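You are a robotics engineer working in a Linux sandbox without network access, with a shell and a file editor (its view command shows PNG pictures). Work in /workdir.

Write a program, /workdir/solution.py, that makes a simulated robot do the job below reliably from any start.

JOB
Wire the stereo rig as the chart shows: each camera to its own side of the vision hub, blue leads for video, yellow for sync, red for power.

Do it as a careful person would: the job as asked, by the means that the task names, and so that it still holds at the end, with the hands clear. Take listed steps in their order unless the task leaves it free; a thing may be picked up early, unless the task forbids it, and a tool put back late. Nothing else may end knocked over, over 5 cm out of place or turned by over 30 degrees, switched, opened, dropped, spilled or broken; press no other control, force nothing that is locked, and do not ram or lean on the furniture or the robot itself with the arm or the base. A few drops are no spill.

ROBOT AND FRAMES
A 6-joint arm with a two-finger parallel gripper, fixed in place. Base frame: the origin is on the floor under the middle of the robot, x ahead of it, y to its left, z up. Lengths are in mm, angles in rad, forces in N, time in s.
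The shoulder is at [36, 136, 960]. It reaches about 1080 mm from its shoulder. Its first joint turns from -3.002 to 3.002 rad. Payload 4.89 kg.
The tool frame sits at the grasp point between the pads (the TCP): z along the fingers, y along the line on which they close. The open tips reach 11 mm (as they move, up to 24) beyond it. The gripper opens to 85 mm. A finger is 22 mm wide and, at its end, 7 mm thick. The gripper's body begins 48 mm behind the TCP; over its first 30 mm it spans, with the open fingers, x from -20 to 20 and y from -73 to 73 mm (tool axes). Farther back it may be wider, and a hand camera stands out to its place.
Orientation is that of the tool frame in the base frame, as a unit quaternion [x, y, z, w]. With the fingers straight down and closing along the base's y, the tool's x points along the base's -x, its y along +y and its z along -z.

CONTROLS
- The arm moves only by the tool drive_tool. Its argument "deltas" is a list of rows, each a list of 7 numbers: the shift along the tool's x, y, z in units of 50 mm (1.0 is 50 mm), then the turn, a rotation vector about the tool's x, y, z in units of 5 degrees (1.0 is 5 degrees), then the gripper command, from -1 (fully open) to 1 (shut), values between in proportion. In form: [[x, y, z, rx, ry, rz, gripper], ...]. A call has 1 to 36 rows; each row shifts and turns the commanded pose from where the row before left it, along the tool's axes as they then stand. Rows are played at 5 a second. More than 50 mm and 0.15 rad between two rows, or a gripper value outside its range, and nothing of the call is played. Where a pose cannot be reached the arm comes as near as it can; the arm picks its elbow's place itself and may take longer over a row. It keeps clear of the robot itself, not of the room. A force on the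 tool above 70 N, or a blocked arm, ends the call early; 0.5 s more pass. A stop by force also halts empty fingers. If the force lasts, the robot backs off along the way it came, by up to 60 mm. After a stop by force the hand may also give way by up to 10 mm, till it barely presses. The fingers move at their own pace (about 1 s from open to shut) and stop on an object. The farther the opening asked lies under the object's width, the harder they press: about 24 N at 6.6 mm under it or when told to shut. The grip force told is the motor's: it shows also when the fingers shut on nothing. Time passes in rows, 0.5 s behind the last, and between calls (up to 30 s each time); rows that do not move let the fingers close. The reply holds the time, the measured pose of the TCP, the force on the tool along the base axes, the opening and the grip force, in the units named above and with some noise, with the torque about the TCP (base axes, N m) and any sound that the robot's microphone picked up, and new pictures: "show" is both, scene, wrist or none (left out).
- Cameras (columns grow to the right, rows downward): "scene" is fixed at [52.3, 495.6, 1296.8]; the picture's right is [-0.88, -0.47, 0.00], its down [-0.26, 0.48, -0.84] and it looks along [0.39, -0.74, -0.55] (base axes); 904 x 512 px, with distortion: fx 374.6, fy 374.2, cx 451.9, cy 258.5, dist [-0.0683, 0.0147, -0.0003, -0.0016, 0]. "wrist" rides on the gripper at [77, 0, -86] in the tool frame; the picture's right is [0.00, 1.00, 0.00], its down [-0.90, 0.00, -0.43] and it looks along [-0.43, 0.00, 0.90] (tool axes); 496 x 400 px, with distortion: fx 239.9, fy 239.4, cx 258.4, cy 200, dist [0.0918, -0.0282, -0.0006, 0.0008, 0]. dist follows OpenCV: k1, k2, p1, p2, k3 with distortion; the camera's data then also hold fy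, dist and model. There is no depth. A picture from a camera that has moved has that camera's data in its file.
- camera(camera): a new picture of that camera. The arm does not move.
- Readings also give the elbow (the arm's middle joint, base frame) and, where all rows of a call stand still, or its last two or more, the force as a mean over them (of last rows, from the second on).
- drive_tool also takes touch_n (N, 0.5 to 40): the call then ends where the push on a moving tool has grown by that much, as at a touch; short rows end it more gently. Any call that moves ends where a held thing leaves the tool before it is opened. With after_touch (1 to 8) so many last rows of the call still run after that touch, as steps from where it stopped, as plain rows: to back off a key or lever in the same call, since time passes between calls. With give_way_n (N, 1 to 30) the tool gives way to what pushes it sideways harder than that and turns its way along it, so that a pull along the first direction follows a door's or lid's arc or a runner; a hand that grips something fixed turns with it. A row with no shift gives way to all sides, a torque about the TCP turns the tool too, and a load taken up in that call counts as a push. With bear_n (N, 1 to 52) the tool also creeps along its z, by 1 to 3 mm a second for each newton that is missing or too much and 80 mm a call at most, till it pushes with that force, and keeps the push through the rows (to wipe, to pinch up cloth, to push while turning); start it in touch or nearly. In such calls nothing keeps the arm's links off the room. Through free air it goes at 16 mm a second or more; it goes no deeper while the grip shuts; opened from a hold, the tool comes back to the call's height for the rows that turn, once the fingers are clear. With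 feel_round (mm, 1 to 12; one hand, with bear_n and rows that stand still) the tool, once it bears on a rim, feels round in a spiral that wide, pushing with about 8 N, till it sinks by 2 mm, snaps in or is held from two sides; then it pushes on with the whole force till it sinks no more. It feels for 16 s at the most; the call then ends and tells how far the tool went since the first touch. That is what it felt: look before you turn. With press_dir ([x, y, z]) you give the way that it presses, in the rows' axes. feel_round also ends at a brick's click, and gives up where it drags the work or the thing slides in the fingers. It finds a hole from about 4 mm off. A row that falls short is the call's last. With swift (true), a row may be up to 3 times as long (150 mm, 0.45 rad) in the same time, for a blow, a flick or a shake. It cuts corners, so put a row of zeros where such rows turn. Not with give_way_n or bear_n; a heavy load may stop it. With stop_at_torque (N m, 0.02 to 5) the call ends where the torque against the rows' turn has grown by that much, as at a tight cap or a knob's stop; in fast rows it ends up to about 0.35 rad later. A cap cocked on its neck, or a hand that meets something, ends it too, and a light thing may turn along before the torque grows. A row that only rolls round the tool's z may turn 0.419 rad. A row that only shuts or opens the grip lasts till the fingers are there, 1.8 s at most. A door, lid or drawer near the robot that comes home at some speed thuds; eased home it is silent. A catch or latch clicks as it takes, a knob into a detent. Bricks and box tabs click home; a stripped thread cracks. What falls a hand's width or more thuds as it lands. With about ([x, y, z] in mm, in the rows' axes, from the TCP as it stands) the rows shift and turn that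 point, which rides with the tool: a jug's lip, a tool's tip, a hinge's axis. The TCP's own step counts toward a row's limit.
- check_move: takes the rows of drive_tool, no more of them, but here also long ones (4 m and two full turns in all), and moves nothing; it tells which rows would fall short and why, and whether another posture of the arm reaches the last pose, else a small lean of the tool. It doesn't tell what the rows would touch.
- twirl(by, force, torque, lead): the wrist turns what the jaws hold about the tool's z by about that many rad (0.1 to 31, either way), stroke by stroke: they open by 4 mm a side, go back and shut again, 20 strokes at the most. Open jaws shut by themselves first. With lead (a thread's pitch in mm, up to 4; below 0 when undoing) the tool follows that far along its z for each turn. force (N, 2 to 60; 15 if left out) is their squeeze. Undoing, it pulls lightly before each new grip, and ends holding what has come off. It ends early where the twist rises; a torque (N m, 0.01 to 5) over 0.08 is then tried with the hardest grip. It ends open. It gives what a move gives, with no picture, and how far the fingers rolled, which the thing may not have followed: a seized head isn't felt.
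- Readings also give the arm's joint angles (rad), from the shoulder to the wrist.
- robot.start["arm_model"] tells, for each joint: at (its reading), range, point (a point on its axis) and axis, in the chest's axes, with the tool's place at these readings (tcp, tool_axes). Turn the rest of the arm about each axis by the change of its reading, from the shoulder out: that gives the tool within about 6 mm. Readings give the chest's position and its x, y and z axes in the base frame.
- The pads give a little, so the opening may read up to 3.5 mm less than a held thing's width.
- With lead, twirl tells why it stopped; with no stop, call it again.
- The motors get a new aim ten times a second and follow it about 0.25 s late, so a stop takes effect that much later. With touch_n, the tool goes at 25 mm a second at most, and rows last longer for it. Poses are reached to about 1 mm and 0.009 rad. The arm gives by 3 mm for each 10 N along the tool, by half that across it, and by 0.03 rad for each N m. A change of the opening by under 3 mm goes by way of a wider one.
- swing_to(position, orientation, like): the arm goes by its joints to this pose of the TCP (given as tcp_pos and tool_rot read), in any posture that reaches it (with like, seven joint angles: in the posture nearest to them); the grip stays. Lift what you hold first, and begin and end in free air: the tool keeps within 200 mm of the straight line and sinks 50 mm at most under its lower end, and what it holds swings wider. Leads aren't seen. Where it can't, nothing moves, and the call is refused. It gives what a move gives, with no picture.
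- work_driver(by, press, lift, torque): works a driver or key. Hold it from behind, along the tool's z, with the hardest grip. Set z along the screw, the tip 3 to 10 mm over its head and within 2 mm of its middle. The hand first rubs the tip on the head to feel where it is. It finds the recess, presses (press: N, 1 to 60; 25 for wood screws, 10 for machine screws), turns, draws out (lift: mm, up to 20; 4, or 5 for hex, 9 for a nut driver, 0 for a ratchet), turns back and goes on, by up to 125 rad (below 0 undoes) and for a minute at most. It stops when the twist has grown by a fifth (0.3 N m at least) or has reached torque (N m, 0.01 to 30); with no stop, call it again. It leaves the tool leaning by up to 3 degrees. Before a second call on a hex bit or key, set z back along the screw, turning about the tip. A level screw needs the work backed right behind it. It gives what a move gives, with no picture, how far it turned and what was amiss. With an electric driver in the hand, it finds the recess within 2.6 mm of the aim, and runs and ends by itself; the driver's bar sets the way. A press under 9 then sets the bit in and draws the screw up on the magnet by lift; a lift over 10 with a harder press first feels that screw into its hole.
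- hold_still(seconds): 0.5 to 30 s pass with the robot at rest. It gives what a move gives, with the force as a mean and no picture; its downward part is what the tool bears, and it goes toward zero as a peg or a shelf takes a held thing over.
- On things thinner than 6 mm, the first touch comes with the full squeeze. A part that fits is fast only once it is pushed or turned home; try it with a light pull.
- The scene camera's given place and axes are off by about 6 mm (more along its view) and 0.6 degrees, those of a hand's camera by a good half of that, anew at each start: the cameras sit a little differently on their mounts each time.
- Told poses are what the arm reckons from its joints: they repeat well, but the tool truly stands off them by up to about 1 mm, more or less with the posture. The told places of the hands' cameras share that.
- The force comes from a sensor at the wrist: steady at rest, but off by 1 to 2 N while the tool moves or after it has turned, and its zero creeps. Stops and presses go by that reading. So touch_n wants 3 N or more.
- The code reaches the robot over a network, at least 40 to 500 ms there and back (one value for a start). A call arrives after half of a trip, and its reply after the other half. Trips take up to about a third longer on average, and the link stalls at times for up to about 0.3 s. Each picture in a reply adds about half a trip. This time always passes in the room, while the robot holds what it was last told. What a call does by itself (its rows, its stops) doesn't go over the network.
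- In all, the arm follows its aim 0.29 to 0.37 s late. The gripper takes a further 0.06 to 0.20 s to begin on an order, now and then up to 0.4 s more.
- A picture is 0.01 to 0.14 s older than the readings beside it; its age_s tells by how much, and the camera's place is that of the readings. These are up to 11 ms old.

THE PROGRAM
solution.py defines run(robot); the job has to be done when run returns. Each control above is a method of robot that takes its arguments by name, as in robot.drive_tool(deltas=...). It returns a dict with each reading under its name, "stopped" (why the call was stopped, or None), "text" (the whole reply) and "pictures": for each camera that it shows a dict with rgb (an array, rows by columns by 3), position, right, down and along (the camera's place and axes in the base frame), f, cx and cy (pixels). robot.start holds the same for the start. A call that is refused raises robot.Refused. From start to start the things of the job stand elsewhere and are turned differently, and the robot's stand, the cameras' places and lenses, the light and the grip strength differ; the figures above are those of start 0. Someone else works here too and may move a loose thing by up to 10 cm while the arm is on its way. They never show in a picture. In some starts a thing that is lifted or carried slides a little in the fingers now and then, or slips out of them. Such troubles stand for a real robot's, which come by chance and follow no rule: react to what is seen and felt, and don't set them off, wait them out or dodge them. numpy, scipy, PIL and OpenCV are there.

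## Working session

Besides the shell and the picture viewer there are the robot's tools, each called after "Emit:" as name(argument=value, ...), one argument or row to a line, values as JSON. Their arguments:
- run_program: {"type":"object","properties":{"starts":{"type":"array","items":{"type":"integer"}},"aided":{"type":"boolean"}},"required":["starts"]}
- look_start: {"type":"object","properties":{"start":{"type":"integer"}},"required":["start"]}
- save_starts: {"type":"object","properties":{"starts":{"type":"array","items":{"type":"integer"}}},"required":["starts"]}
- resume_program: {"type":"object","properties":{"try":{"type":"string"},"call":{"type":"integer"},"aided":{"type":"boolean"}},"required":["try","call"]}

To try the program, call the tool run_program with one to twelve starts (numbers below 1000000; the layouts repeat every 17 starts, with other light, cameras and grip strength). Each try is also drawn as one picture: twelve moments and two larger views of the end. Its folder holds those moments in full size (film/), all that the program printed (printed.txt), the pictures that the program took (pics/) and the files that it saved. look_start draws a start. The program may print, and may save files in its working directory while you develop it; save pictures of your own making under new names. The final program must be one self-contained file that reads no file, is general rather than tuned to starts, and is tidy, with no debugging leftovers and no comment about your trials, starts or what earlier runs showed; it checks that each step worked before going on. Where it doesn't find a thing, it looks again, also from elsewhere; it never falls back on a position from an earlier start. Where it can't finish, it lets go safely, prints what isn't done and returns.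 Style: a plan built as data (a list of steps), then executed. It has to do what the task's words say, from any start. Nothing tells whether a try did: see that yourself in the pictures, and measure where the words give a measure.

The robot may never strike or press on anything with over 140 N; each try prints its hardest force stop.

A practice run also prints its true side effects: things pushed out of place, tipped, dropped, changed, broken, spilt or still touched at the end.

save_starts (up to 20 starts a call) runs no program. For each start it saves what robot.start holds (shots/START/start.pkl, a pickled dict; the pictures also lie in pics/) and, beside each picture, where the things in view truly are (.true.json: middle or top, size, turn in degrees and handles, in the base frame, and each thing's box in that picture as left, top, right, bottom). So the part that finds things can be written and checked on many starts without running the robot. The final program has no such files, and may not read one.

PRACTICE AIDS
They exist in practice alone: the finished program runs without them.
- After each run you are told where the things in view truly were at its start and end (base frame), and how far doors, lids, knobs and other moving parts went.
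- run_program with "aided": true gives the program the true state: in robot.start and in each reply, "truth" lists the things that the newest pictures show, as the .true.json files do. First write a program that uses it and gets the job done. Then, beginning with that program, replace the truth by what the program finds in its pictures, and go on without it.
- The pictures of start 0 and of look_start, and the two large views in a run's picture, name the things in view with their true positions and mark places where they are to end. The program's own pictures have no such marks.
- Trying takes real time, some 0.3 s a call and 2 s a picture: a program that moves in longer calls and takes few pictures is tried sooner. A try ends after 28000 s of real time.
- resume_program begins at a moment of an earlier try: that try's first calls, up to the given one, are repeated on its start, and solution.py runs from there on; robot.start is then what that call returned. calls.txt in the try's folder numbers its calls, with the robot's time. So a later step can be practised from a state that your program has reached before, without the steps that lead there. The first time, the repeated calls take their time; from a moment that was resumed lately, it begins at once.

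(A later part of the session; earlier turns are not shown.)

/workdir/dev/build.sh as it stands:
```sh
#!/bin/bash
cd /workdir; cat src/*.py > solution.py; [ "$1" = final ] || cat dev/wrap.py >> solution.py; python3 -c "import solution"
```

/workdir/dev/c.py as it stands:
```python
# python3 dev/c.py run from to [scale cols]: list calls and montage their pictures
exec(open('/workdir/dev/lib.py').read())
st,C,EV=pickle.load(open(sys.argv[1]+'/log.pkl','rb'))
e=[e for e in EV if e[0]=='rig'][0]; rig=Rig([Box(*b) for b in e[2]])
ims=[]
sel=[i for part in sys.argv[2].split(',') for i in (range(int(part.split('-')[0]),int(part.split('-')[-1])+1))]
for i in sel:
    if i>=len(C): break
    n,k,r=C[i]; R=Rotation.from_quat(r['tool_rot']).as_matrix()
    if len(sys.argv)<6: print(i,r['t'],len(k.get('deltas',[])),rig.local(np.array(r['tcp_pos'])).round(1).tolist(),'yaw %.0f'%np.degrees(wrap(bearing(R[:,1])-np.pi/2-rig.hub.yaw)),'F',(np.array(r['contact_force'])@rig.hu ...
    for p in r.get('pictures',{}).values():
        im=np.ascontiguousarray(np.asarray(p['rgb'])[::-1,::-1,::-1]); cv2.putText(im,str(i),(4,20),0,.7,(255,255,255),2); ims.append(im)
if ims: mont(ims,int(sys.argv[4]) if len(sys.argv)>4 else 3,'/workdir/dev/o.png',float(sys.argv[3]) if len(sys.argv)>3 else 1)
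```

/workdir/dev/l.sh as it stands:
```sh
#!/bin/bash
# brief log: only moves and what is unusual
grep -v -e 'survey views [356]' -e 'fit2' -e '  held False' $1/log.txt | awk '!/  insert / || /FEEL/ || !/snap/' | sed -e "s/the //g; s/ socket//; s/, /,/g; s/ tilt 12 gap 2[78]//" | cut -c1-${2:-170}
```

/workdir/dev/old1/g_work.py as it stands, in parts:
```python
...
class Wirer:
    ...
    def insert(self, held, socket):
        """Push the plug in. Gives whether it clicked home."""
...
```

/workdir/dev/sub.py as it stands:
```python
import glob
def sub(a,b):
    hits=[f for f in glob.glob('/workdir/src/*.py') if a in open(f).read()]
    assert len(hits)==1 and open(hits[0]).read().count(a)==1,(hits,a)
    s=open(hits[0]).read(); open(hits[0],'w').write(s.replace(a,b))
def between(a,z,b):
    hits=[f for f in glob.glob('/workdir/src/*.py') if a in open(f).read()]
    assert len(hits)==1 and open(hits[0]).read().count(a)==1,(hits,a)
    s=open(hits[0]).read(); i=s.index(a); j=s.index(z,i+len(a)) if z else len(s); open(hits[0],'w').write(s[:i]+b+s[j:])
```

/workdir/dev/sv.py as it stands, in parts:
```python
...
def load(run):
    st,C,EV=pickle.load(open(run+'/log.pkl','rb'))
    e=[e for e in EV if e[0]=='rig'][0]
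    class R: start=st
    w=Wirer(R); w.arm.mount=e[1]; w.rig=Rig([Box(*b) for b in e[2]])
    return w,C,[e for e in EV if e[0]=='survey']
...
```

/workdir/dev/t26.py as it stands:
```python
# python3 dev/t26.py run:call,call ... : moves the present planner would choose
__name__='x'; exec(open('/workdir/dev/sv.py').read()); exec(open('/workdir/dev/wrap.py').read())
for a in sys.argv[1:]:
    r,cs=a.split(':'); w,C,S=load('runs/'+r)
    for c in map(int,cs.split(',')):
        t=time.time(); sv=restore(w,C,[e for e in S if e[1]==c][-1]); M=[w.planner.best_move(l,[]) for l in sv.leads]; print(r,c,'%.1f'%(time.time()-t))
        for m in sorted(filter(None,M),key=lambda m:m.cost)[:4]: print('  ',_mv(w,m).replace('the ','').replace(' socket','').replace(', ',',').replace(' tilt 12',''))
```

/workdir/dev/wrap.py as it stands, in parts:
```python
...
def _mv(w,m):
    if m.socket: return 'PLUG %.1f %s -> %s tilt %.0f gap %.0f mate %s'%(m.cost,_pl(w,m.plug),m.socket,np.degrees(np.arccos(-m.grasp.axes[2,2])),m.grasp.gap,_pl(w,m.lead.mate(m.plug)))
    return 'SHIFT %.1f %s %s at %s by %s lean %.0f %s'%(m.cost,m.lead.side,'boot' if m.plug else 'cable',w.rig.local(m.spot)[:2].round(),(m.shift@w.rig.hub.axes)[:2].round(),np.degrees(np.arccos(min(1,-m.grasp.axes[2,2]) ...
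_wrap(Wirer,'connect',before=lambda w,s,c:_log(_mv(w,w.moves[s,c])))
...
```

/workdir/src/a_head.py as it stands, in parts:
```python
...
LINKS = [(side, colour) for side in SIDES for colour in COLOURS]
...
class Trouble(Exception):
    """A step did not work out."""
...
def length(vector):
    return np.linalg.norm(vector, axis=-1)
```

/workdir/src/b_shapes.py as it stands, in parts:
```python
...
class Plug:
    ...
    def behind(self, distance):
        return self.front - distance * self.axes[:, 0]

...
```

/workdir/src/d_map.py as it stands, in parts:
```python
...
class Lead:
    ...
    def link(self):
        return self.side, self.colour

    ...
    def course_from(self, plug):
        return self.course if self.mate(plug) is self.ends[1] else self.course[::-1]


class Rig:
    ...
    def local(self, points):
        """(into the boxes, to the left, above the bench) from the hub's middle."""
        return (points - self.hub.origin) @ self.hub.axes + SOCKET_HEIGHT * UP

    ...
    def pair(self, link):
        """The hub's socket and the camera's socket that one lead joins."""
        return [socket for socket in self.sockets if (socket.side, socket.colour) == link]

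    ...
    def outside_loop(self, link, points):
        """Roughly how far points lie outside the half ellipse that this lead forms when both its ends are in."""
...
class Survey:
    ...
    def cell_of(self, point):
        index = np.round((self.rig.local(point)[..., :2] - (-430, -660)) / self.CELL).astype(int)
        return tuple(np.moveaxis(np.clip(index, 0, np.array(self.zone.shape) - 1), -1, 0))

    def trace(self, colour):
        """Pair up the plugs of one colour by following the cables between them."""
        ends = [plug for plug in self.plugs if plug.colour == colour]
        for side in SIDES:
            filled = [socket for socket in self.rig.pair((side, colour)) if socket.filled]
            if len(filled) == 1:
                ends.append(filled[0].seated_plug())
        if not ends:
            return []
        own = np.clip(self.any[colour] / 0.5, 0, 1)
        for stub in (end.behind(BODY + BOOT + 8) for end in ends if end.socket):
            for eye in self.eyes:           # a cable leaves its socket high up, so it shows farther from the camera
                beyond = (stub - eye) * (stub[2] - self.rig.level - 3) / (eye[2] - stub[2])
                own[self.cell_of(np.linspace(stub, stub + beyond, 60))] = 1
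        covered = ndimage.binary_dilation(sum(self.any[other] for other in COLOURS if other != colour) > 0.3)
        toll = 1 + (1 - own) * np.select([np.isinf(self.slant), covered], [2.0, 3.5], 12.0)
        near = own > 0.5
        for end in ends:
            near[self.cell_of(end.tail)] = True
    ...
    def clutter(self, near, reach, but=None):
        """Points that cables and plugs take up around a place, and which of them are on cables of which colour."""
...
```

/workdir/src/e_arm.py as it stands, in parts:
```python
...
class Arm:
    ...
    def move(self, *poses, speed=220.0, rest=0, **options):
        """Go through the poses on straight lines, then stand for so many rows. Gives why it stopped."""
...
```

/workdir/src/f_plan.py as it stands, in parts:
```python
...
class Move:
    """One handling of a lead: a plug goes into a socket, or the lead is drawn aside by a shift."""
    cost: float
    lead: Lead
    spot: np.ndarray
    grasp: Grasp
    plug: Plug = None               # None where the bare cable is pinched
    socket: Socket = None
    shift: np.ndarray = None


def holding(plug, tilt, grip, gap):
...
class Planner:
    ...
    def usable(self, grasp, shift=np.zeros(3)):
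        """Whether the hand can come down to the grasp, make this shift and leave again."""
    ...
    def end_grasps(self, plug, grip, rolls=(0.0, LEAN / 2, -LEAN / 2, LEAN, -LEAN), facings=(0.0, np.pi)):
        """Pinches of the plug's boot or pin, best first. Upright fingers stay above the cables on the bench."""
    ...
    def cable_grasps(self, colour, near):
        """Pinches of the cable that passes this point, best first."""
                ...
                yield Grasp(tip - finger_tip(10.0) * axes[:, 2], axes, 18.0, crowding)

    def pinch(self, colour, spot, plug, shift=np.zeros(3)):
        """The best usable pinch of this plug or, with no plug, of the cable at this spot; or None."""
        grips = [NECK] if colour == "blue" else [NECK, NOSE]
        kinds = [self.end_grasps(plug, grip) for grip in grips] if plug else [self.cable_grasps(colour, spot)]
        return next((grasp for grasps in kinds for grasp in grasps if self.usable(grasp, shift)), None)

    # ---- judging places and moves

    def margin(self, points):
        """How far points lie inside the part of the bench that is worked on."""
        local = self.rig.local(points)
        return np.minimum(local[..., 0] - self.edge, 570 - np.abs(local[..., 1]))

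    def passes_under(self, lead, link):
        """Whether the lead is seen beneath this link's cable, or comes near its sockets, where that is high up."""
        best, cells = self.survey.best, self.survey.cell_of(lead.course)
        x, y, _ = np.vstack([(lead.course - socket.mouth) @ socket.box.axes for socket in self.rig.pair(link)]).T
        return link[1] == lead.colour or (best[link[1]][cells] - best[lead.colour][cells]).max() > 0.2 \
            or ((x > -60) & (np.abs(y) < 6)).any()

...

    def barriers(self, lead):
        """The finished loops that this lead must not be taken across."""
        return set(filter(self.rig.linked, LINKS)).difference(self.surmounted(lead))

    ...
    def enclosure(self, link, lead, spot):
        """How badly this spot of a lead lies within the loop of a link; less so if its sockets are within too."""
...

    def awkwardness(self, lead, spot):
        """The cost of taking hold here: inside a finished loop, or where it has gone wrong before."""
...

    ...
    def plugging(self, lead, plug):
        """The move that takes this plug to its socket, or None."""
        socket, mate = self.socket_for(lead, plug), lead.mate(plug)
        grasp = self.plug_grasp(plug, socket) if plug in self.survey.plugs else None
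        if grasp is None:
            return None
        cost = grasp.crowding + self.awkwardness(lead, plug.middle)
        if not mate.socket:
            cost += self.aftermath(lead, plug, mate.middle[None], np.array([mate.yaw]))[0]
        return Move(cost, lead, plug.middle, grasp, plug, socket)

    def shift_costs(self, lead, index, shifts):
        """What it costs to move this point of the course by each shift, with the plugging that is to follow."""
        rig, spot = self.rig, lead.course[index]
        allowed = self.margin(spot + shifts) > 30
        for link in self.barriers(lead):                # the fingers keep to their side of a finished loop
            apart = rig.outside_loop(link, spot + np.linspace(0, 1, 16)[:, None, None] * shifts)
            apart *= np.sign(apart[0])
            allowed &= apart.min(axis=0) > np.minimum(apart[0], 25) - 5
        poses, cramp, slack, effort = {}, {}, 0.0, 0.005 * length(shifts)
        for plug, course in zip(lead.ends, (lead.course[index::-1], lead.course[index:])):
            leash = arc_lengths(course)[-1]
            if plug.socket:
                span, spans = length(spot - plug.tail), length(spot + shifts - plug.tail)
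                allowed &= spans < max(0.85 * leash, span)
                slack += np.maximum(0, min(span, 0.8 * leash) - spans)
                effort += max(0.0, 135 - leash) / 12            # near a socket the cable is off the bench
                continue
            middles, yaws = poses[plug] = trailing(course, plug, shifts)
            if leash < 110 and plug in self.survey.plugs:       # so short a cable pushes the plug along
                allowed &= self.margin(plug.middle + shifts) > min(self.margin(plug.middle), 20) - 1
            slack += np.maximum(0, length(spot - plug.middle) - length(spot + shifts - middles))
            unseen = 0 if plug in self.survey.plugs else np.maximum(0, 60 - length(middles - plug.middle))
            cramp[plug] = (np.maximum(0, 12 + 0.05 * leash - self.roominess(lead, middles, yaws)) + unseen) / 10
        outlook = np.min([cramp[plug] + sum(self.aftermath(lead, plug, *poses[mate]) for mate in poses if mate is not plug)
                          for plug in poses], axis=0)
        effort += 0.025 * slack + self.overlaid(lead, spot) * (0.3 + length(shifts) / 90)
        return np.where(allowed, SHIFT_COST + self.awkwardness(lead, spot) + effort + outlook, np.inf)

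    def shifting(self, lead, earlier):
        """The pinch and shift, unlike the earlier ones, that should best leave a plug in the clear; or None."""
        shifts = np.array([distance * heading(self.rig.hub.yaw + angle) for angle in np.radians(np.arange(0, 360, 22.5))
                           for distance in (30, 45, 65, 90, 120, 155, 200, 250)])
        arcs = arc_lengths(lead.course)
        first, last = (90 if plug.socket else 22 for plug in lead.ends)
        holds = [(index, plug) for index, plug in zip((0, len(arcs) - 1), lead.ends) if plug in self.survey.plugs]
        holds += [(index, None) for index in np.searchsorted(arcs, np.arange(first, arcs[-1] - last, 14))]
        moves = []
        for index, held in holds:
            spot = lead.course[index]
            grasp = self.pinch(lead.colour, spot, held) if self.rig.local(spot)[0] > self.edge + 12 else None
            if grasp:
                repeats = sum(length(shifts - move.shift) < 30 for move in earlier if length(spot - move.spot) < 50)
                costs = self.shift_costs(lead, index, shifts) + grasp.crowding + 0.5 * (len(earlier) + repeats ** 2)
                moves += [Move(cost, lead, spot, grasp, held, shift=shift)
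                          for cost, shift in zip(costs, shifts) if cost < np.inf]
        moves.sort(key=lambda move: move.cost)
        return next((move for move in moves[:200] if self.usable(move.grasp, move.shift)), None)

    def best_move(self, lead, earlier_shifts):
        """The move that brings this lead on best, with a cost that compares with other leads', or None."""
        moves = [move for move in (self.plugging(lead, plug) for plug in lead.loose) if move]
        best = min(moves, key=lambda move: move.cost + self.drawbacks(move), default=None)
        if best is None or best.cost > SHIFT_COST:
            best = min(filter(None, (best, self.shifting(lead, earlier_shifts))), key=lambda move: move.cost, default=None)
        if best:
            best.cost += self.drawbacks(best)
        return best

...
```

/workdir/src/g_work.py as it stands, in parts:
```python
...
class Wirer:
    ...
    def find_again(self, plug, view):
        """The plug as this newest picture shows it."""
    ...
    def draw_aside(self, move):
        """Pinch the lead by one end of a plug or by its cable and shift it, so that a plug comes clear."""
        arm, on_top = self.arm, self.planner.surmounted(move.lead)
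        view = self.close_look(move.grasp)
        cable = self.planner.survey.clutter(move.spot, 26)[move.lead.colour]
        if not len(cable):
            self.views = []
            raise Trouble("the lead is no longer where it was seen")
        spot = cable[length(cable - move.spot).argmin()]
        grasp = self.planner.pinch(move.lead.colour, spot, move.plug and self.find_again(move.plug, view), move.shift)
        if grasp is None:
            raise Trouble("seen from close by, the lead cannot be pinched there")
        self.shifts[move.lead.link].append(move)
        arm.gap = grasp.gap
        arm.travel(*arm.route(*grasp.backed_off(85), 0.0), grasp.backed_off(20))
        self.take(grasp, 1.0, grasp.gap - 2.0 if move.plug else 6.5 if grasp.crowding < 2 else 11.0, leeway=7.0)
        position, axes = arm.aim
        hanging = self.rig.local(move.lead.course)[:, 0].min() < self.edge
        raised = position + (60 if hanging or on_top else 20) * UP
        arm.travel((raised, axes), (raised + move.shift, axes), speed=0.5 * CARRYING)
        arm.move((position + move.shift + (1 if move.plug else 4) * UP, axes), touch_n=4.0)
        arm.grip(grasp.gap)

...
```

View /workdir/dev/o.png

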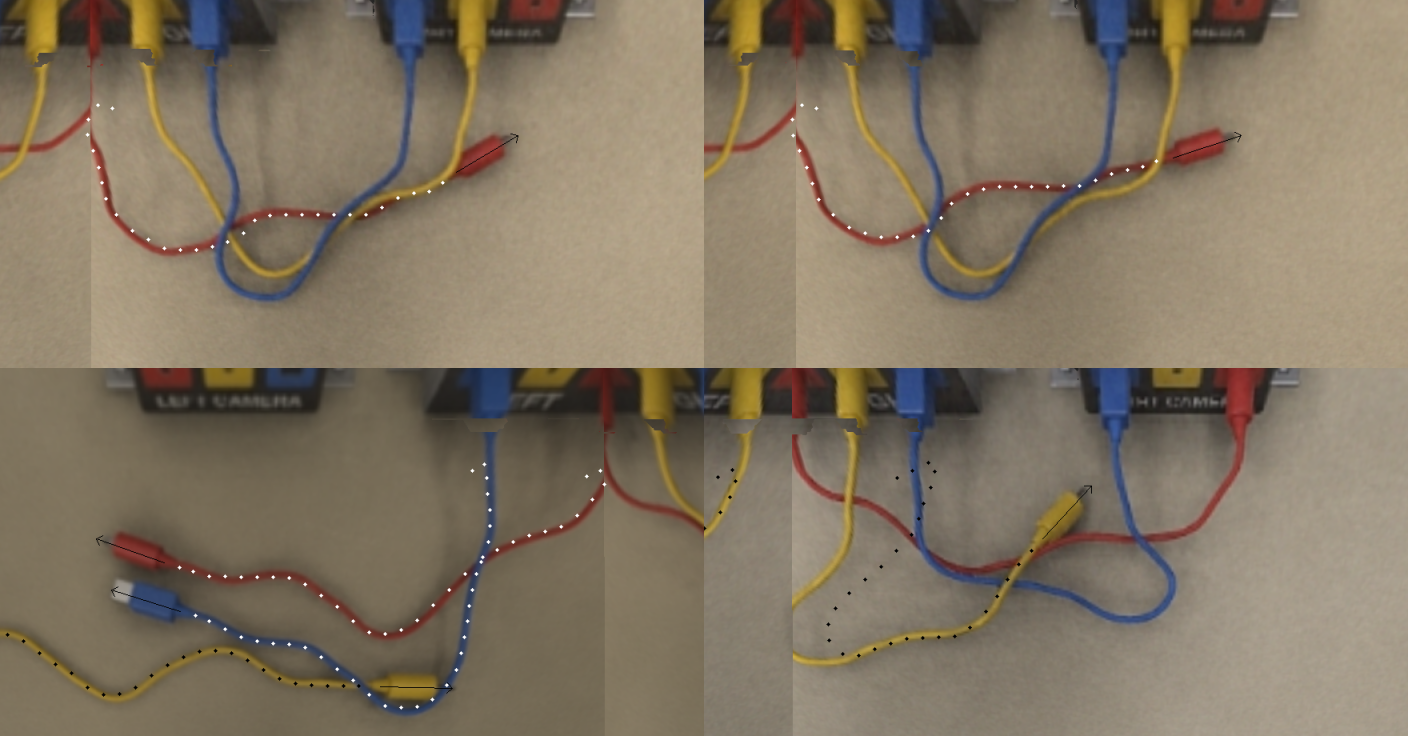

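```bash
cd /workdir && cat > /tmp/e7.py <<'EOF'
import sys; sys.path.insert(0,'/workdir/dev')
from sub import sub,between
between('''    def passes_under(self, lead, link):''','''    def barriers(''','''    def passes_under(self, lead, plug, link):
        """Whether the plug's cable leaves this link's loop beneath it, or by a socket, where that is high up."""
        course = lead.course_from(plug)
        course = course[:1 + np.sum(np.maximum.accumulate(self.rig.outside_loop(link, course)) < 40)]
        best, cells = self.survey.best, self.survey.cell_of(course)
        x, y, _ = np.vstack([(course - socket.mouth) @ socket.box.axes for socket in self.rig.pair(link)]).T
        return link[1] == lead.colour or (best[link[1]][cells] - best[lead.colour][cells]).max() > 0.2 \\
            or ((x > -60) & (np.abs(y) < 6)).any()

    def surmounted(self, lead):
        """The finished loops that a plug of this lead lies in, but can be lifted out of."""
        under = {link: {self.passes_under(lead, plug, link) for plug in lead.loose
                        if self.enclosure(link, lead, plug.middle)} for link in filter(self.rig.linked, LINKS)}
        return [link for link in under if under[link] == {False}]

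''')
sub('''        own = np.clip(self.any[colour] / 0.5, 0, 1)
''','''        own = np.maximum(np.clip(self.best[colour] / 0.5, 0, 1), np.clip(self.any[colour] / 0.5, 0, 0.92))
''')
between('''    def pinch(self, colour''','''    # ---- judging''','''    def pinch(self, colour, spot, plug, grip, shift=np.zeros(3)):
        """The best usable pinch of this plug or, with no plug, of the cable at this spot; or None."""
        grasps = self.end_grasps(plug, grip) if plug else self.cable_grasps(colour, spot)
        return next((grasp for grasp in grasps if self.usable(grasp, shift)), None)

''')
sub('''    socket: Socket = None
    shift: np.ndarray = None
''','''    socket: Socket = None
    grip: float = None              # where a plug is pinched
    shift: np.ndarray = None
''')
between('''        holds = [(index, plug) for''','''    def best_move(''','''        holds = [(index, plug.behind(grip), plug, grip) for index, plug in zip((0, len(arcs) - 1), lead.ends)
                 for grip in (NECK, NOSE) if plug in self.survey.plugs and (grip == NECK or lead.colour != "blue")]
        holds += [(index, lead.course[index], None, None)
                  for index in np.searchsorted(arcs, np.arange(first, arcs[-1] - last, 14))]
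        moves = []
        for index, spot, held, grip in holds:
            grasp = self.pinch(lead.colour, spot, held, grip) if self.rig.local(spot)[0] > self.edge + 12 else None
            if grasp:
                repeats = sum(length(shifts - move.shift) < 30 for move in earlier if length(spot - move.spot) < 50)
                costs = self.shift_costs(lead, index, spot, shifts) + grasp.crowding + 0.5 * (len(earlier) + repeats ** 2)
                moves += [Move(cost, lead, spot, grasp, held, grip=grip, shift=shift)
                          for cost, shift in zip(costs, shifts) if cost < np.inf]
        moves.sort(key=lambda move: move.cost)
        return next((move for move in moves[:200] if self.usable(move.grasp, move.shift)), None)

''')
sub('''    def shift_costs(self, lead, index, shifts):
        """What it costs to move this point of the course by each shift, with the plugging that is to follow."""
        rig, spot = self.rig, lead.course[index]
        allowed = self.margin(spot + shifts) > 30
''','''    def shift_costs(self, lead, index, fingers, shifts):
        """What it costs to move this point of the course by each shift, with the plugging that is to follow."""
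        rig, spot = self.rig, lead.course[index]
        allowed = self.margin(spot + shifts) > 30
''')
sub("apart = rig.outside_loop(link, spot + np","apart = rig.outside_loop(link, fingers + np")
sub("SHIFT_COST + self.awkwardness(lead, spot) +","SHIFT_COST + self.awkwardness(lead, fingers) +")
between('''        cable = self.planner.survey.clutter(move.spot, 26)''','''        if grasp is None:
            raise Trouble("seen from close by, the lead''','''        plug = move.plug and self.find_again(move.plug, view)
        cable = self.planner.survey.clutter(move.spot, 26)[move.lead.colour]
        spot = min(cable, key=lambda point: length(point - move.spot), default=move.spot)
        grasp = self.planner.pinch(move.lead.colour, spot, plug, move.grip, move.shift)
''')
sub('''        if grasp is None:
            raise Trouble("seen from close by, the lead cannot be pinched there")
''','''        if grasp is None:
            self.views = []
            raise Trouble("seen from close by, the lead cannot be pinched there")
''')
EOF
python3 /tmp/e7.py && sed -i "s/'boot' if m.plug else 'cable'/('pin' if getattr(m,'grip',1)<0 else 'boot') if m.plug else 'cable'/" dev/wrap.py && dev/build.sh; export OMP_NUM_THREADS=1; python3 dev/t26.py 017_start19:141 019_start33:297 019_start35:277,287,297,307 019_start30:221,245,380 | cut -c1-130
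```

```text
017_start19 141 2.0
   PLUG 3.7 y[-202,392,8]@90 -> left camera's yellow gap 27 mate y[-201,54,8]@-90
   PLUG 3.7 b[-18,376,8]@88 -> left camera's blue gap 28 mate b[-19,36,8]@-90
019_start33 297 0.7
   SHIFT 5.8 left cable at [-66.  48.] by [-111.   46.] lean 0 y[-30,14,8]@-43 y[-13,235,41]@0
019_start35 277 0.6
   SHIFT 6.0 right cable at [ -94. -130.] by [-28. -11.] lean 0 r[-31,-274,8]@-54 r[-13,-20,41]@0
019_start35 287 0.6
   SHIFT -1.5 right pin at [ -24. -281.] by [-60. -25.] lean 26 r[-42,-262,8]@-47 r[-13,-20,41]@0
019_start35 297 0.6
   SHIFT -1.4 right pin at [ -57. -264.] by [-45.   0.] lean 13 r[-71,-241,8]@-60 r[-13,-20,41]@0
019_start35 307 0.5
   SHIFT -1.5 right pin at [ -57. -276.] by [-65.   0.] lean 0 r[-65,-250,8]@-72 r[-13,-20,41]@0
019_start30 221 2.4
   SHIFT -1.5 right cable at [-130.  -78.] by [-85.  85.] lean 0 y[-59,-183,8]@-46 y[-13,-55,41]@0
   SHIFT 6.1 left cable at [-104.  176.] by [-60. -25.] lean 0 r[-99,466,8]@89 r[-105,128,8]@-90
   PLUG 10.0 b[-74,341,8]@71 -> left camera's blue gap 28 mate b[-13,90,41]@0
   PLUG 10.2 y[-172,316,8]@97 -> left camera's yellow gap 27 mate y[-13,55,41]@0
019_start30 245 2.2
   SHIFT -1.9 right cable at [-142.  -64.] by [-46. 111.] lean 0 y[-66,-164,8]@-43 y[-13,-55,41]@0
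   SHIFT 6.1 left cable at [-104.  176.] by [-60. -25.] lean 0 r[-99,466,8]@89 r[-104,128,8]@-91
   PLUG 10.0 b[-74,341,8]@71 -> left camera's blue gap 28 mate b[-13,90,41]@0
   PLUG 10.2 y[-172,316,8]@97 -> left camera's yellow gap 27 mate y[-13,55,41]@0
019_start30 380 0.6
   SHIFT -1.9 right cable at [-139.  -78.] by [-46. 111.] lean 0 y[-66,-165,8]@-43 y[-13,-55,41]@0
```

```bash
cd /workdir
dev/build.sh; tail -3 solution.py | cut -c1-100
```

```text
    except Exception: _log(traceback.format_exc()); print(traceback.format_exc()[-600:])
    _log('cpu',round(time.process_time()-t),'filled',sum(s.filled for s in _W[0].rig.sockets))
    open('log.txt','w').write('\n'.join(_L)+'\n'); pickle.dump((robot.start,_CALLS,_EV),open('log.pk
```

Emit:
run_program(
  starts=[100,101,102,103,104,105,106,107,108],
)

```text
start 100: the program ran to its end; ended at 643 s after 259 calls; force stops 0; side effects: none; picture: runs/020_start100/film.png
truly, at the start (base frame, mm): yellow sync lead middle [676.0, 312.0, 743.0]; yellow sync plug middle [678.0, 142.0, 747.0], turned -179.0 degrees; yellow sync plug middle [674.0, 483.0, 747.0], turned 1.0 degrees; red power lead middle [846.0, 397.0, 743.0]; red power plug middle [847.0, 229.0, 747.0], turned -179.0 degrees; red power plug middle [844.0, 565.0, 747.0], turned 1.0 degrees; blue video lead middle [775.0, 350.0, 743.0]; blue video plug middle [800.0, 182.0, 747.0], turned -171.0 degrees; blue video plug middle [749.0, 518.0, 747.0], turned 9.0 degrees; blue video lead middle [816.0, -97.0, 743.0]; blue video plug middle [839.0, 72.0, 747.0], turned -4.0 degrees; blue video plug middle [816.0, -268.0, 747.0], turned 176.0 degrees; yellow sync lead middle [807.0, -13.0, 746.0]; yellow sync plug middle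 [867.0, 144.0, 747.0], turned -16.0 degrees; yellow sync plug middle [769.0, -182.0, 747.0], turned 163.0 degrees; red power lead middle [856.0, -194.0, 743.0]
truly, at the end (base frame, mm): yellow sync lead middle [783.0, 248.0, 764.0]; yellow sync plug middle [868.0, 155.0, 780.0], turned -90.0 degrees; yellow sync plug middle [868.0, 335.0, 780.0], turned -90.0 degrees; red power lead middle [801.0, 246.0, 766.0]; red power plug middle [866.0, 121.0, 780.0], turned -91.0 degrees; red power plug middle [866.0, 370.0, 780.0], turned -90.0 degrees; blue video lead middle [772.0, 246.0, 763.0]; blue video plug middle [867.0, 191.0, 780.0], turned -90.0 degrees; blue video plug middle [867.0, 300.0, 780.0], turned -90.0 degrees; blue video lead middle [774.0, -34.0, 766.0]; blue video plug middle [867.0, 10.0, 780.0], turned -90.0 degrees; blue video plug middle [868.0, -100.0, 780.0], turned -90.0 degrees; yellow sync lead middle [782.0, -44.0, 762.0]; yellow sync plug middle [868.0, 45.0, 780.0], turned -90.0 degrees; yellow sync plug middle [868.0, -135.0, 780.0], turned -91.0 degrees; red power lead middle [806.0, -43.0, 765.0]
All six leads are plugged in.

start 101: the program ran to its end; ended at 512 s after 211 calls; force stops 0; side effects: none; picture: runs/020_start101/film.png
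truly, at the start (base frame, mm): yellow sync lead middle [688.0, 395.0, 743.0]; yellow sync plug middle [672.0, 225.0, 747.0], turned 175.0 degrees; yellow sync plug middle [704.0, 565.0, 747.0], turned -5.0 degrees; red power lead middle [855.0, 456.0, 743.0]; red power plug middle [866.0, 287.0, 747.0], turned 180.0 degrees; red power plug middle [867.0, 624.0, 747.0], turned 0.0 degrees; blue video lead middle [858.0, 282.0, 743.0]; blue video plug middle [850.0, 113.0, 747.0], turned 178.0 degrees; blue video plug middle [864.0, 452.0, 747.0], turned -2.0 degrees; blue video lead middle [692.0, -115.0, 744.0]; blue video plug middle [680.0, 50.0, 748.0], turned 1.0 degrees; blue video plug middle [681.0, -290.0, 747.0], turned -180.0 degrees; yellow sync lead middle [755.0, -39.0, 743.0]; yellow sync plug middle [759.0, 131.0, 747.0], turned -1.0 degrees; yellow sync plug middle [751.0, -210.0, 747.0], turned 179.0 degrees; red power lead middle [703.0, 42.0, 743.0]
truly, at the end (base frame, mm): yellow sync lead middle [781.0, 299.0, 770.0]; yellow sync plug middle [868.0, 205.0, 780.0], turned -90.0 degrees; yellow sync plug middle [868.0, 385.0, 780.0], turned -90.0 degrees; red power lead middle [799.0, 293.0, 770.0]; red power plug middle [865.0, 171.0, 779.0], turned -91.0 degrees; red power plug middle [865.0, 420.0, 780.0], turned -89.0 degrees; blue video lead middle [774.0, 299.0, 760.0]; blue video plug middle [867.0, 241.0, 780.0], turned -90.0 degrees; blue video plug middle [867.0, 351.0, 780.0], turned -90.0 degrees; blue video lead middle [775.0, 6.0, 765.0]; blue video plug middle [867.0, 61.0, 780.0], turned -90.0 degrees; blue video plug middle [867.0, -50.0, 780.0], turned -90.0 degrees; yellow sync lead middle [784.0, 9.0, 761.0]; yellow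 sync plug middle [868.0, 95.0, 780.0], turned -90.0 degrees; yellow sync plug middle [868.0, -85.0, 780.0], turned -90.0 degrees; red power lead middle [802.0, 5.0, 774.0]
All six leads are plugged in.

start 102: the program ran to its end; ended at 589 s after 232 calls; force stops 0; side effects: none; picture: runs/020_start102/film.png
truly, at the start (base frame, mm): yellow sync lead middle [563.0, 327.0, 743.0]; yellow sync plug middle [559.0, 156.0, 747.0], turned 179.0 degrees; yellow sync plug middle [567.0, 497.0, 747.0], turned -1.0 degrees; red power lead middle [634.0, 286.0, 743.0]; red power plug middle [629.0, 118.0, 747.0], turned 179.0 degrees; red power plug middle [637.0, 455.0, 747.0], turned -1.0 degrees; blue video lead middle [698.0, 366.0, 743.0]; blue video plug middle [749.0, 204.0, 747.0], turned -163.0 degrees; blue video plug middle [647.0, 528.0, 747.0], turned 17.0 degrees; blue video lead middle [638.0, -196.0, 743.0]; blue video plug middle [608.0, -28.0, 747.0], turned 10.0 degrees; blue video plug middle [668.0, -363.0, 747.0], turned -170.0 degrees; yellow sync lead middle [755.0, -163.0, 743.0]; yellow sync plug middle [752.0, 8.0, 747.0], turned 1.0 degrees; yellow sync plug middle [758.0, -333.0, 747.0], turned -179.0 degrees; red power lead middle [735.0, -45.0, 743.0]
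truly, at the end (base frame, mm): yellow sync lead middle [687.0, 252.0, 764.0]; yellow sync plug middle [768.0, 155.0, 780.0], turned -90.0 degrees; yellow sync plug middle [768.0, 335.0, 780.0], turned -90.0 degrees; red power lead middle [699.0, 243.0, 770.0]; red power plug middle [766.0, 120.0, 780.0], turned -90.0 degrees; red power plug middle [766.0, 370.0, 780.0], turned -89.0 degrees; blue video lead middle [673.0, 249.0, 765.0]; blue video plug middle [767.0, 190.0, 780.0], turned -90.0 degrees; blue video plug middle [767.0, 300.0, 780.0], turned -90.0 degrees; blue video lead middle [674.0, -36.0, 765.0]; blue video plug middle [768.0, 10.0, 780.0], turned -90.0 degrees; blue video plug middle [768.0, -100.0, 780.0], turned -90.0 degrees; yellow sync lead middle [683.0, -42.0, 765.0]; yellow sync plug middle [768.0, 45.0, 780.0], turned -90.0 degrees; yellow sync plug middle [768.0, -135.0, 780.0], turned -90.0 degrees; red power lead middle [704.0, -46.0, 767.0]
All six leads are plugged in.

start 103: the program ran to its end; ended at 568 s after 219 calls; force stops 0; side effects: none; picture: runs/020_start103/film.png
truly, at the start (base frame, mm): yellow sync lead middle [634.0, 236.0, 743.0]; yellow sync plug middle [616.0, 66.0, 747.0], turned 174.0 degrees; yellow sync plug middle [652.0, 406.0, 747.0], turned -6.0 degrees; red power lead middle [689.0, 309.0, 743.0]; red power plug middle [699.0, 141.0, 747.0], turned -177.0 degrees; red power plug middle [679.0, 477.0, 747.0], turned 3.0 degrees; blue video lead middle [781.0, 217.0, 743.0]; blue video plug middle [774.0, 46.0, 747.0], turned 174.0 degrees; blue video plug middle [810.0, 384.0, 747.0], turned -6.0 degrees; blue video lead middle [630.0, -177.0, 743.0]; blue video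 plug middle [612.0, -8.0, 747.0], turned 6.0 degrees; blue video plug middle [647.0, -346.0, 747.0], turned -174.0 degrees; yellow sync lead middle [694.0, -149.0, 743.0]; yellow sync plug middle [695.0, 22.0, 747.0], turned 0.0 degrees; yellow sync plug middle [693.0, -319.0, 747.0], turned 180.0 degrees; red power lead middle [790.0, -47.0, 743.0]
truly, at the end (base frame, mm): yellow sync lead middle [731.0, 198.0, 772.0]; yellow sync plug middle [818.0, 105.0, 780.0], turned -90.0 degrees; yellow sync plug middle [818.0, 285.0, 780.0], turned -90.0 degrees; red power lead middle [751.0, 194.0, 771.0]; red power plug middle [816.0, 70.0, 780.0], turned -90.0 degrees; red power plug middle [816.0, 320.0, 780.0], turned -89.0 degrees; blue video lead middle [723.0, 192.0, 760.0]; blue video plug middle [817.0, 140.0, 780.0], turned -90.0 degrees; blue video plug middle [817.0, 250.0, 780.0], turned -90.0 degrees; blue video lead middle [723.0, -87.0, 767.0]; blue video plug middle [817.0, -40.0, 781.0], turned -89.0 degrees; blue video plug middle [818.0, -150.0, 780.0], turned -90.0 degrees; yellow sync lead middle [733.0, -90.0, 765.0]; yellow sync plug middle [818.0, -5.0, 780.0], turned -90.0 degrees; yellow sync plug middle [818.0, -184.0, 780.0], turned -91.0 degrees; red power lead middle [753.0, -94.0, 768.0]
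Setback (connect the right camera's blue lead): the arm did not arrive (None).
All six leads are plugged in.

start 104: the program ran to its end; ended at 610 s after 226 calls; force stops 0; side effects: none; picture: runs/020_start104/film.png
truly, at the start (base frame, mm): yellow sync lead middle [528.0, 173.0, 743.0]; yellow sync plug middle [529.0, 2.0, 747.0], turned -180.0 degrees; yellow sync plug middle [527.0, 343.0, 747.0], turned 0.0 degrees; red power lead middle [639.0, 50.0, 743.0]; red power plug middle [697.0, -108.0, 747.0], turned -160.0 degrees; red power plug middle [579.0, 208.0, 747.0], turned 20.0 degrees; blue video lead middle [707.0, 156.0, 743.0]; blue video plug middle [703.0, -13.0, 747.0], turned 179.0 degrees; blue video plug middle [710.0, 327.0, 747.0], turned -1.0 degrees; blue video lead middle [600.0, -194.0, 743.0]; blue video plug middle [643.0, -30.0, 747.0], turned -15.0 degrees; blue video plug middle [556.0, -358.0, 747.0], turned 165.0 degrees; yellow sync lead middle [661.0, -361.0, 745.0]; yellow sync plug middle [691.0, -193.0, 747.0], turned -11.0 degrees; yellow sync plug middle [628.0, -528.0, 747.0], turned 169.0 degrees; red power lead middle [673.0, -295.0, 743.0]
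truly, at the end (base frame, mm): yellow sync lead middle [632.0, 98.0, 768.0]; yellow sync plug middle [718.0, 5.0, 780.0], turned -90.0 degrees; yellow sync plug middle [718.0, 185.0, 780.0], turned -90.0 degrees; red power lead middle [652.0, 95.0, 767.0]; red power plug middle [716.0, -30.0, 780.0], turned -90.0 degrees; red power plug middle [716.0, 220.0, 780.0], turned -90.0 degrees; blue video lead middle [623.0, 97.0, 762.0]; blue video plug middle [718.0, 40.0, 780.0], turned -90.0 degrees; blue video plug middle [717.0, 150.0, 780.0], turned -90.0 degrees; blue video lead middle [625.0, -186.0, 764.0]; blue video plug middle [717.0, -140.0, 781.0], turned -90.0 degrees; blue video plug middle [717.0, -250.0, 780.0], turned -90.0 degrees; yellow sync lead middle [633.0, -191.0, 764.0]; yellow sync plug middle [718.0, -105.0, 780.0], turned -90.0 degrees; yellow sync plug middle [718.0, -285.0, 780.0], turned -90.0 degrees; red power lead middle [654.0, -195.0, 767.0]
Setback (connect the right camera's blue lead): the arm did not arrive (stopped in row 8: the held thing left the tool; the commanded pose is now the measured one).
All six leads are plugged in.

start 105: the program ran to its end; ended at 543 s after 198 calls; force stops 0; side effects: none; picture: runs/020_start105/film.png
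truly, at the start (base frame, mm): yellow sync lead middle [678.0, 306.0, 743.0]; yellow sync plug middle [687.0, 136.0, 747.0], turned -177.0 degrees; yellow sync plug middle [669.0, 477.0, 747.0], turned 3.0 degrees; red power lead middle [751.0, 359.0, 743.0]; red power plug middle [745.0, 191.0, 747.0], turned 178.0 degrees; red power plug middle [756.0, 528.0, 747.0], turned -2.0 degrees; blue video lead middle [855.0, 372.0, 743.0]; blue video plug middle [865.0, 203.0, 747.0], turned -176.0 degrees; blue video plug middle [843.0, 542.0, 747.0], turned 4.0 degrees; blue video lead middle [685.0, -106.0, 743.0]; blue video plug middle [680.0, 64.0, 747.0], turned 1.0 degrees; blue video plug middle [689.0, -276.0, 747.0], turned -178.0 degrees; yellow sync lead middle [784.0, -200.0, 743.0]; yellow sync plug middle [770.0, -30.0, 747.0], turned 5.0 degrees; yellow sync plug middle [799.0, -370.0, 747.0], turned -175.0 degrees; red power lead middle [855.0, -195.0, 743.0]
truly, at the end (base frame, mm): yellow sync lead middle [782.0, 248.0, 768.0]; yellow sync plug middle [868.0, 155.0, 780.0], turned -90.0 degrees; yellow sync plug middle [868.0, 335.0, 780.0], turned -90.0 degrees; red power lead middle [803.0, 244.0, 767.0]; red power plug middle [866.0, 120.0, 780.0], turned -90.0 degrees; red power plug middle [866.0, 370.0, 780.0], turned -90.0 degrees; blue video lead middle [773.0, 247.0, 762.0]; blue video plug middle [867.0, 190.0, 780.0], turned -90.0 degrees; blue video lead middle [774.0, -35.0, 766.0]; blue video plug middle [868.0, 10.0, 780.0], turned -90.0 degrees; blue video plug middle [867.0, -100.0, 780.0], turned -90.0 degrees; yellow sync lead middle [783.0, -42.0, 766.0]; yellow sync plug middle [868.0, 45.0, 780.0], turned -90.0 degrees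; yellow sync plug middle [868.0, -135.0, 780.0], turned -90.0 degrees; red power lead middle [804.0, -45.0, 768.0]; red power plug middle [865.0, 80.0, 780.0], turned -89.0 degrees
All six leads are plugged in.

start 106: the program ran to its end; ended at 547 s after 231 calls; force stops 0; side effects: none; picture: runs/020_start106/film.png
truly, at the start (base frame, mm): yellow sync lead middle [637.0, 294.0, 744.0]; yellow sync plug middle [637.0, 124.0, 748.0], turned 177.0 degrees; yellow sync plug middle [640.0, 462.0, 747.0], turned -2.0 degrees; red power lead middle [650.0, 217.0, 744.0]; red power plug middle [640.0, 50.0, 747.0], turned 178.0 degrees; red power plug middle [665.0, 382.0, 747.0], turned -3.0 degrees; blue video lead middle [761.0, 209.0, 743.0]; blue video plug middle [746.0, 40.0, 747.0], turned 172.0 degrees; blue video plug middle [794.0, 377.0, 747.0], turned -8.0 degrees; blue video lead middle [712.0, -236.0, 743.0]; blue video plug middle [726.0, -66.0, 747.0], turned -5.0 degrees; blue video plug middle [697.0, -405.0, 747.0], turned 175.0 degrees; yellow sync lead middle [637.0, -217.0, 743.0]; yellow sync plug middle [633.0, -47.0, 747.0], turned 1.0 degrees; yellow sync plug middle [641.0, -388.0, 747.0], turned -179.0 degrees; red power lead middle [762.0, -301.0, 743.0]
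truly, at the end (base frame, mm): yellow sync lead middle [687.0, 153.0, 763.0]; yellow sync plug middle [768.0, 55.0, 780.0], turned -90.0 degrees; yellow sync plug middle [768.0, 235.0, 780.0], turned -90.0 degrees; red power lead middle [702.0, 143.0, 766.0]; red power plug middle [765.0, 20.0, 779.0], turned -91.0 degrees; red power plug middle [766.0, 270.0, 780.0], turned -89.0 degrees; blue video lead middle [672.0, 149.0, 762.0]; blue video plug middle [767.0, 90.0, 780.0], turned -90.0 degrees; blue video plug middle [767.0, 200.0, 781.0], turned -90.0 degrees; blue video lead middle [675.0, -138.0, 762.0]; blue video plug middle [768.0, -90.0, 780.0], turned -90.0 degrees; blue video plug middle [767.0, -200.0, 781.0], turned -90.0 degrees; yellow sync lead middle [682.0, -141.0, 769.0]; yellow sync plug middle [768.0, -55.0, 780.0], turned -90.0 degrees; red power lead middle [696.0, -148.0, 769.0]; red power plug middle [766.0, -20.0, 780.0], turned -90.0 degrees
All six leads are plugged in.

start 107: the program ran to its end; ended at 703 s after 242 calls; force stops 0; side effects: none; picture: runs/020_start107/film.png
truly, at the start (base frame, mm): yellow sync lead middle [210.0, 798.0, 743.0]; yellow sync plug middle [350.0, 700.0, 747.0], turned -125.0 degrees; yellow sync plug middle [70.0, 895.0, 747.0], turned 55.0 degrees; red power lead middle [218.0, 640.0, 743.0]; red power plug middle [356.0, 544.0, 747.0], turned -125.0 degrees; red power plug middle [80.0, 736.0, 747.0], turned 55.0 degrees; blue video lead middle [259.0, 764.0, 744.0]; blue video plug middle [345.0, 618.0, 747.0], turned -149.0 degrees; blue video plug middle [171.0, 910.0, 747.0], turned 31.0 degrees; blue video lead middle [555.0, 312.0, 743.0]; blue video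 plug middle [423.0, 418.0, 747.0], turned 51.0 degrees; blue video plug middle [688.0, 205.0, 747.0], turned -129.0 degrees; yellow sync lead middle [452.0, 426.0, 743.0]; yellow sync plug middle [305.0, 513.0, 747.0], turned 57.0 degrees; yellow sync plug middle [590.0, 326.0, 747.0], turned -123.0 degrees; red power lead middle [635.0, 456.0, 743.0]
truly, at the end (base frame, mm): yellow sync lead middle [303.0, 666.0, 765.0]; yellow sync plug middle [433.0, 653.0, 780.0], turned -46.0 degrees; yellow sync plug middle [306.0, 780.0, 780.0], turned -45.0 degrees; red power lead middle [323.0, 668.0, 773.0]; red power plug middle [456.0, 626.0, 781.0], turned -45.0 degrees; red power plug middle [280.0, 803.0, 780.0], turned -45.0 degrees; blue video lead middle [307.0, 652.0, 775.0]; blue video plug middle [408.0, 677.0, 780.0], turned 135.0 degrees; blue video plug middle [330.0, 755.0, 780.0], turned 135.0 degrees; blue video lead middle [502.0, 451.0, 765.0]; blue video plug middle [535.0, 550.0, 780.0], turned -45.0 degrees; blue video plug middle [614.0, 472.0, 780.0], turned -45.0 degrees; yellow sync lead middle [513.0, 454.0, 765.0]; yellow sync plug middle [511.0, 575.0, 780.0], turned -45.0 degrees; yellow sync plug middle [638.0, 448.0, 780.0], turned -45.0 degrees; red power lead middle [530.0, 463.0, 766.0]
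All six leads are plugged in.

start 108: the program ran to its end; ended at 464 s after 179 calls; force stops 0; side effects: none; picture: runs/020_start108/film.png
truly, at the start (base frame, mm): yellow sync lead middle [280.0, 592.0, 743.0]; yellow sync plug middle [399.0, 470.0, 747.0], turned -136.0 degrees; yellow sync plug middle [161.0, 714.0, 747.0], turned 44.0 degrees; red power lead middle [315.0, 738.0, 744.0]; red power plug middle [421.0, 609.0, 748.0], turned -138.0 degrees; blue video lead middle [361.0, 693.0, 745.0]; blue video plug middle [496.0, 592.0, 747.0], turned -125.0 degrees; blue video plug middle [224.0, 791.0, 748.0], turned 58.0 degrees; blue video lead middle [597.0, 307.0, 743.0]; blue video plug middle [483.0, 433.0, 747.0], turned 42.0 degrees; blue video plug middle [711.0, 181.0, 747.0], turned -138.0 degrees; yellow sync lead middle [589.0, 397.0, 743.0]; yellow sync plug middle [460.0, 508.0, 747.0], turned 49.0 degrees; yellow sync plug middle [719.0, 286.0, 747.0], turned -131.0 degrees; red power lead middle [749.0, 408.0, 743.0]; red power plug middle [623.0, 519.0, 747.0], turned 53.0 degrees
truly, at the end (base frame, mm): yellow sync lead middle [413.0, 621.0, 770.0]; yellow sync plug middle [540.0, 617.0, 780.0], turned -45.0 degrees; red power lead middle [429.0, 633.0, 770.0]; red power plug middle [562.0, 591.0, 781.0], turned -46.0 degrees; red power plug middle [386.0, 768.0, 780.0], turned -45.0 degrees; blue video lead middle [406.0, 617.0, 761.0]; blue video plug middle [514.0, 642.0, 780.0], turned -45.0 degrees; blue video plug middle [437.0, 719.0, 780.0], turned -45.0 degrees; blue video lead middle [608.0, 416.0, 766.0]; blue video plug middle [642.0, 514.0, 780.0], turned -45.0 degrees; blue video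 plug middle [720.0, 436.0, 780.0], turned -45.0 degrees; yellow sync lead middle [618.0, 419.0, 766.0]; yellow sync plug middle [617.0, 540.0, 780.0], turned -45.0 degrees; yellow sync plug middle [744.0, 412.0, 780.0], turned -45.0 degrees; red power lead middle [635.0, 429.0, 767.0]; red power plug middle [591.0, 563.0, 780.0], turned -45.0 degrees
All six leads are plugged in.
```

```bash
cd /workdir && cat > dev/u.py <<'EOF'
# unaided summary: counts, last inspection, and a montage of the three last inspection pictures
__name__='x'; exec(open('/workdir/dev/sv.py').read())
import re
for r in sorted(sys.argv[1:],key=lambda r:int(r.split('start')[1])):
    w,C,S=load(r); L=open(r+'/log.txt').read()
    seen=[float(x) if x!='None' else 99 for l in re.findall(r'seen [\w ]+ \[(.*)\]',L)[-3:] for x in l.split(', ')]
    print(r[5:],'out %.1f'%max(seen),'t %.0f'%C[-1][2]['t'],'Fmax %.0f'%max(length(np.array(c[2]['contact_force'])) for c in C),L.split()[-1],{k:L.count(k) for k in ('SHIFT',' pin at','TROUBLE','FEEL','ROLL','PUT DOWN','PRESS','heard','  stop','Traceback','INJECT') if k in L})
EOF
python3 dev/u.py runs/020_*; dev/l.sh runs/020_start103 | grep -B3 -A3 TROUBLE;  dev/l.sh runs/020_start104 | grep -B4 -A3 TROUBLE
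```

```text
020_start100 out 1.5 t 642 Fmax 21 12 {'SHIFT': 6}
020_start101 out 1.2 t 512 Fmax 19 12 {'SHIFT': 2}
020_start102 out 1.1 t 589 Fmax 21 12 {'SHIFT': 4}
020_start103 out 1.2 t 568 Fmax 22 12 {'SHIFT': 3, ' pin at': 1, 'TROUBLE': 1, 'FEEL': 1}
020_start104 out 1.6 t 610 Fmax 20 12 {'SHIFT': 4, 'TROUBLE': 1, 'PUT DOWN': 1, 'heard': 1, '  stop': 1}
020_start105 out 1.3 t 542 Fmax 21 12 {'SHIFT': 2}
020_start106 out 1.8 t 547 Fmax 20 12 {'SHIFT': 5, 'FEEL': 1}
020_start107 out 1.3 t 703 Fmax 23 12 {'SHIFT': 5, 'FEEL': 1}
020_start108 out 1.1 t 464 Fmax 21 12 {'FEEL': 1}
[171 442s] PLUG -1.8 y[-181,310,8]@99 -> left camera's yellow mate y[-13,55,41]@0
[185 477s] PLUG 2.1 b[-217,-59,8]@95 -> hub's right blue mate b[-183,-395,8]@-83
[196 511s]   insert  [-10.6,0.0,0.8]!F0 FEEL[-4.4,-0.1,0.7]!F-0 [-3.7,0.3,0.7]F-19 [-1.4,0.4,0.5]F-19 [-0.4,0.4,0.0]F-22snap
[199 519s]   TROUBLE next_link arm did not arrive (None) gap 84.8
[201 524s] PLUG -1.8 b[-185,-344,8]@-97 -> right camera's blue mate b[-13,-90,41]@0
[215 556s]   seen right camera [0.0,0.6,0.6]
[216 560s]   seen hub [0.0,0.4,0.9,0.8,0.5,0.5]
[162 442s] PLUG -1.7 y[-200,302,8]@104 -> left camera's yellow mate y[-13,55,41]@0
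[176 476s] PLUG 2.1 b[-87,20,8]@74 -> hub's right blue tilt 12 gap 23 mate b[-172,-308,8]@-104
[181 486s]   stop stopped in row 8: held thing left tool; commanded pose is now measured one
[181 488s]   PUT DOWN
[183 492s]   TROUBLE connect arm did not arrive (stopped in row 8: held thing left tool; commanded pose is now measured one) gap 16.1
[185 506s] PLUG 1.0 b[-172,-307,8]@-103 -> right camera's blue mate b[-72,18,8]@68
[198 540s] SHIFT -2.4 right cable at [-102.  -12.] by [-45.   0.] lean 0 b[-70,24,8]@48 b[-13,-200,41]@-0
[208 568s] PLUG -1.7 b[-122,27,8]@58 -> hub's right blue mate b[-13,-200,41]@-0
```

```bash
cd /workdir && python3 dev/c.py runs/020_start103 196-200 0.5 4 | cut -c1-150; python3 - <<'EOF'
import pickle
st,C,EV=pickle.load(open('/workdir/runs/020_start103/log.pkl','rb'))
print(C[198][2]['text'][:900])
EOF
grep heard runs/020_start104/log.txt; python3 dev/c.py runs/020_start104 174-184 0.8 3 | cut -c1-150
```

```text
196 513.2 1 [-22.7, -90.1, 62.5] yaw 1 F [-0.2, -0.4, 0.5] gap 24.0  
197 516.6 2 [-21.9, -91.0, 122.0] yaw 1 F [0.0, 0.5, -0.2] gap 24.0  
198 518.9 7 [-132.5, -226.0, 262.8] yaw 0 F [0.7, 0.3, -0.1] gap 84.8  
199 520.4 2 [-137.9, -224.5, 262.6] yaw 0 F [0.4, 0.1, -0.1] gap 84.8  
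200 524.0 12 [-138.0, 226.4, 261.7] yaw -0 F [-0.4, 0.3, 0.0] gap 84.8  
t: 518.9
tcp_pos: [697.5, -176.2, 1002.6]
tool_rot: [0.0, 0.998, 0.003, 0.062]
contact_force: [0.7, 0.3, -0.1]
ft_torque: [-0.03, 0.12, 0.01]
finger_gap: 84.8
finger_force: 0.0
joint angles: [-0.497, 0.356, 0.0, 1.543, 2.005, 1.506, -0.494]
elbow: [193.1, -64.1, 1357.8]
joints allow a turn about the tool's z of: [3.491, -2.443]
chest position: [-0.1, 0.0, 960.0]
chest axes: [[1.0, -0.0001, 0.0], [0.0001, 1.0, 0.0], [0.0, 0.0, 1.0]]
[53 159s]   heard thud
174 472.0 6 [-134.6, 223.2, 261.2] yaw 0 F [0.3, 0.5, -0.4] gap 85.1  
175 475.5 12 [-137.9, -225.6, 262.6] yaw -0 F [0.8, 0.4, 0.1] gap 85.1  
176 478.9 11 [-73.6, 67.8, 136.2] yaw 74 F [-1.0, -0.5, -3.2] gap 23.1  
177 481.4 6 [-91.2, 8.7, 49.0] yaw 75 F [-0.9, -0.5, -3.4] gap 23.1  
178 484.0 7 [-90.3, 13.1, 27.1] yaw 75 F [-0.2, -0.4, -0.1] gap 23.1  
179 485.5 1 [-90.4, 13.0, 27.3] yaw 75 F [-0.3, 0.1, 0.6] gap 16.1  
180 487.9 13 [-76.4, -27.9, 86.5] yaw 46 F [0.3, -0.4, 1.1] gap 0.0  stopped in row 8: the held thing left the tool; the commande
181 489.4 1 [-76.5, -27.5, 86.7] yaw 46 F [0.5, 0.0, 1.3] gap 16.1  
182 491.8 2 [-80.1, -32.1, 121.8] yaw 46 F [0.1, -0.3, -0.6] gap 16.1  
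183 502.8 7 [-139.1, -225.9, 261.9] yaw 0 F [0.7, 1.3, 1.9] gap 84.7  
184 506.2 12 [-138.1, 224.0, 262.7] yaw -0 F [1.1, 0.7, 2.7] gap 84.7  
```

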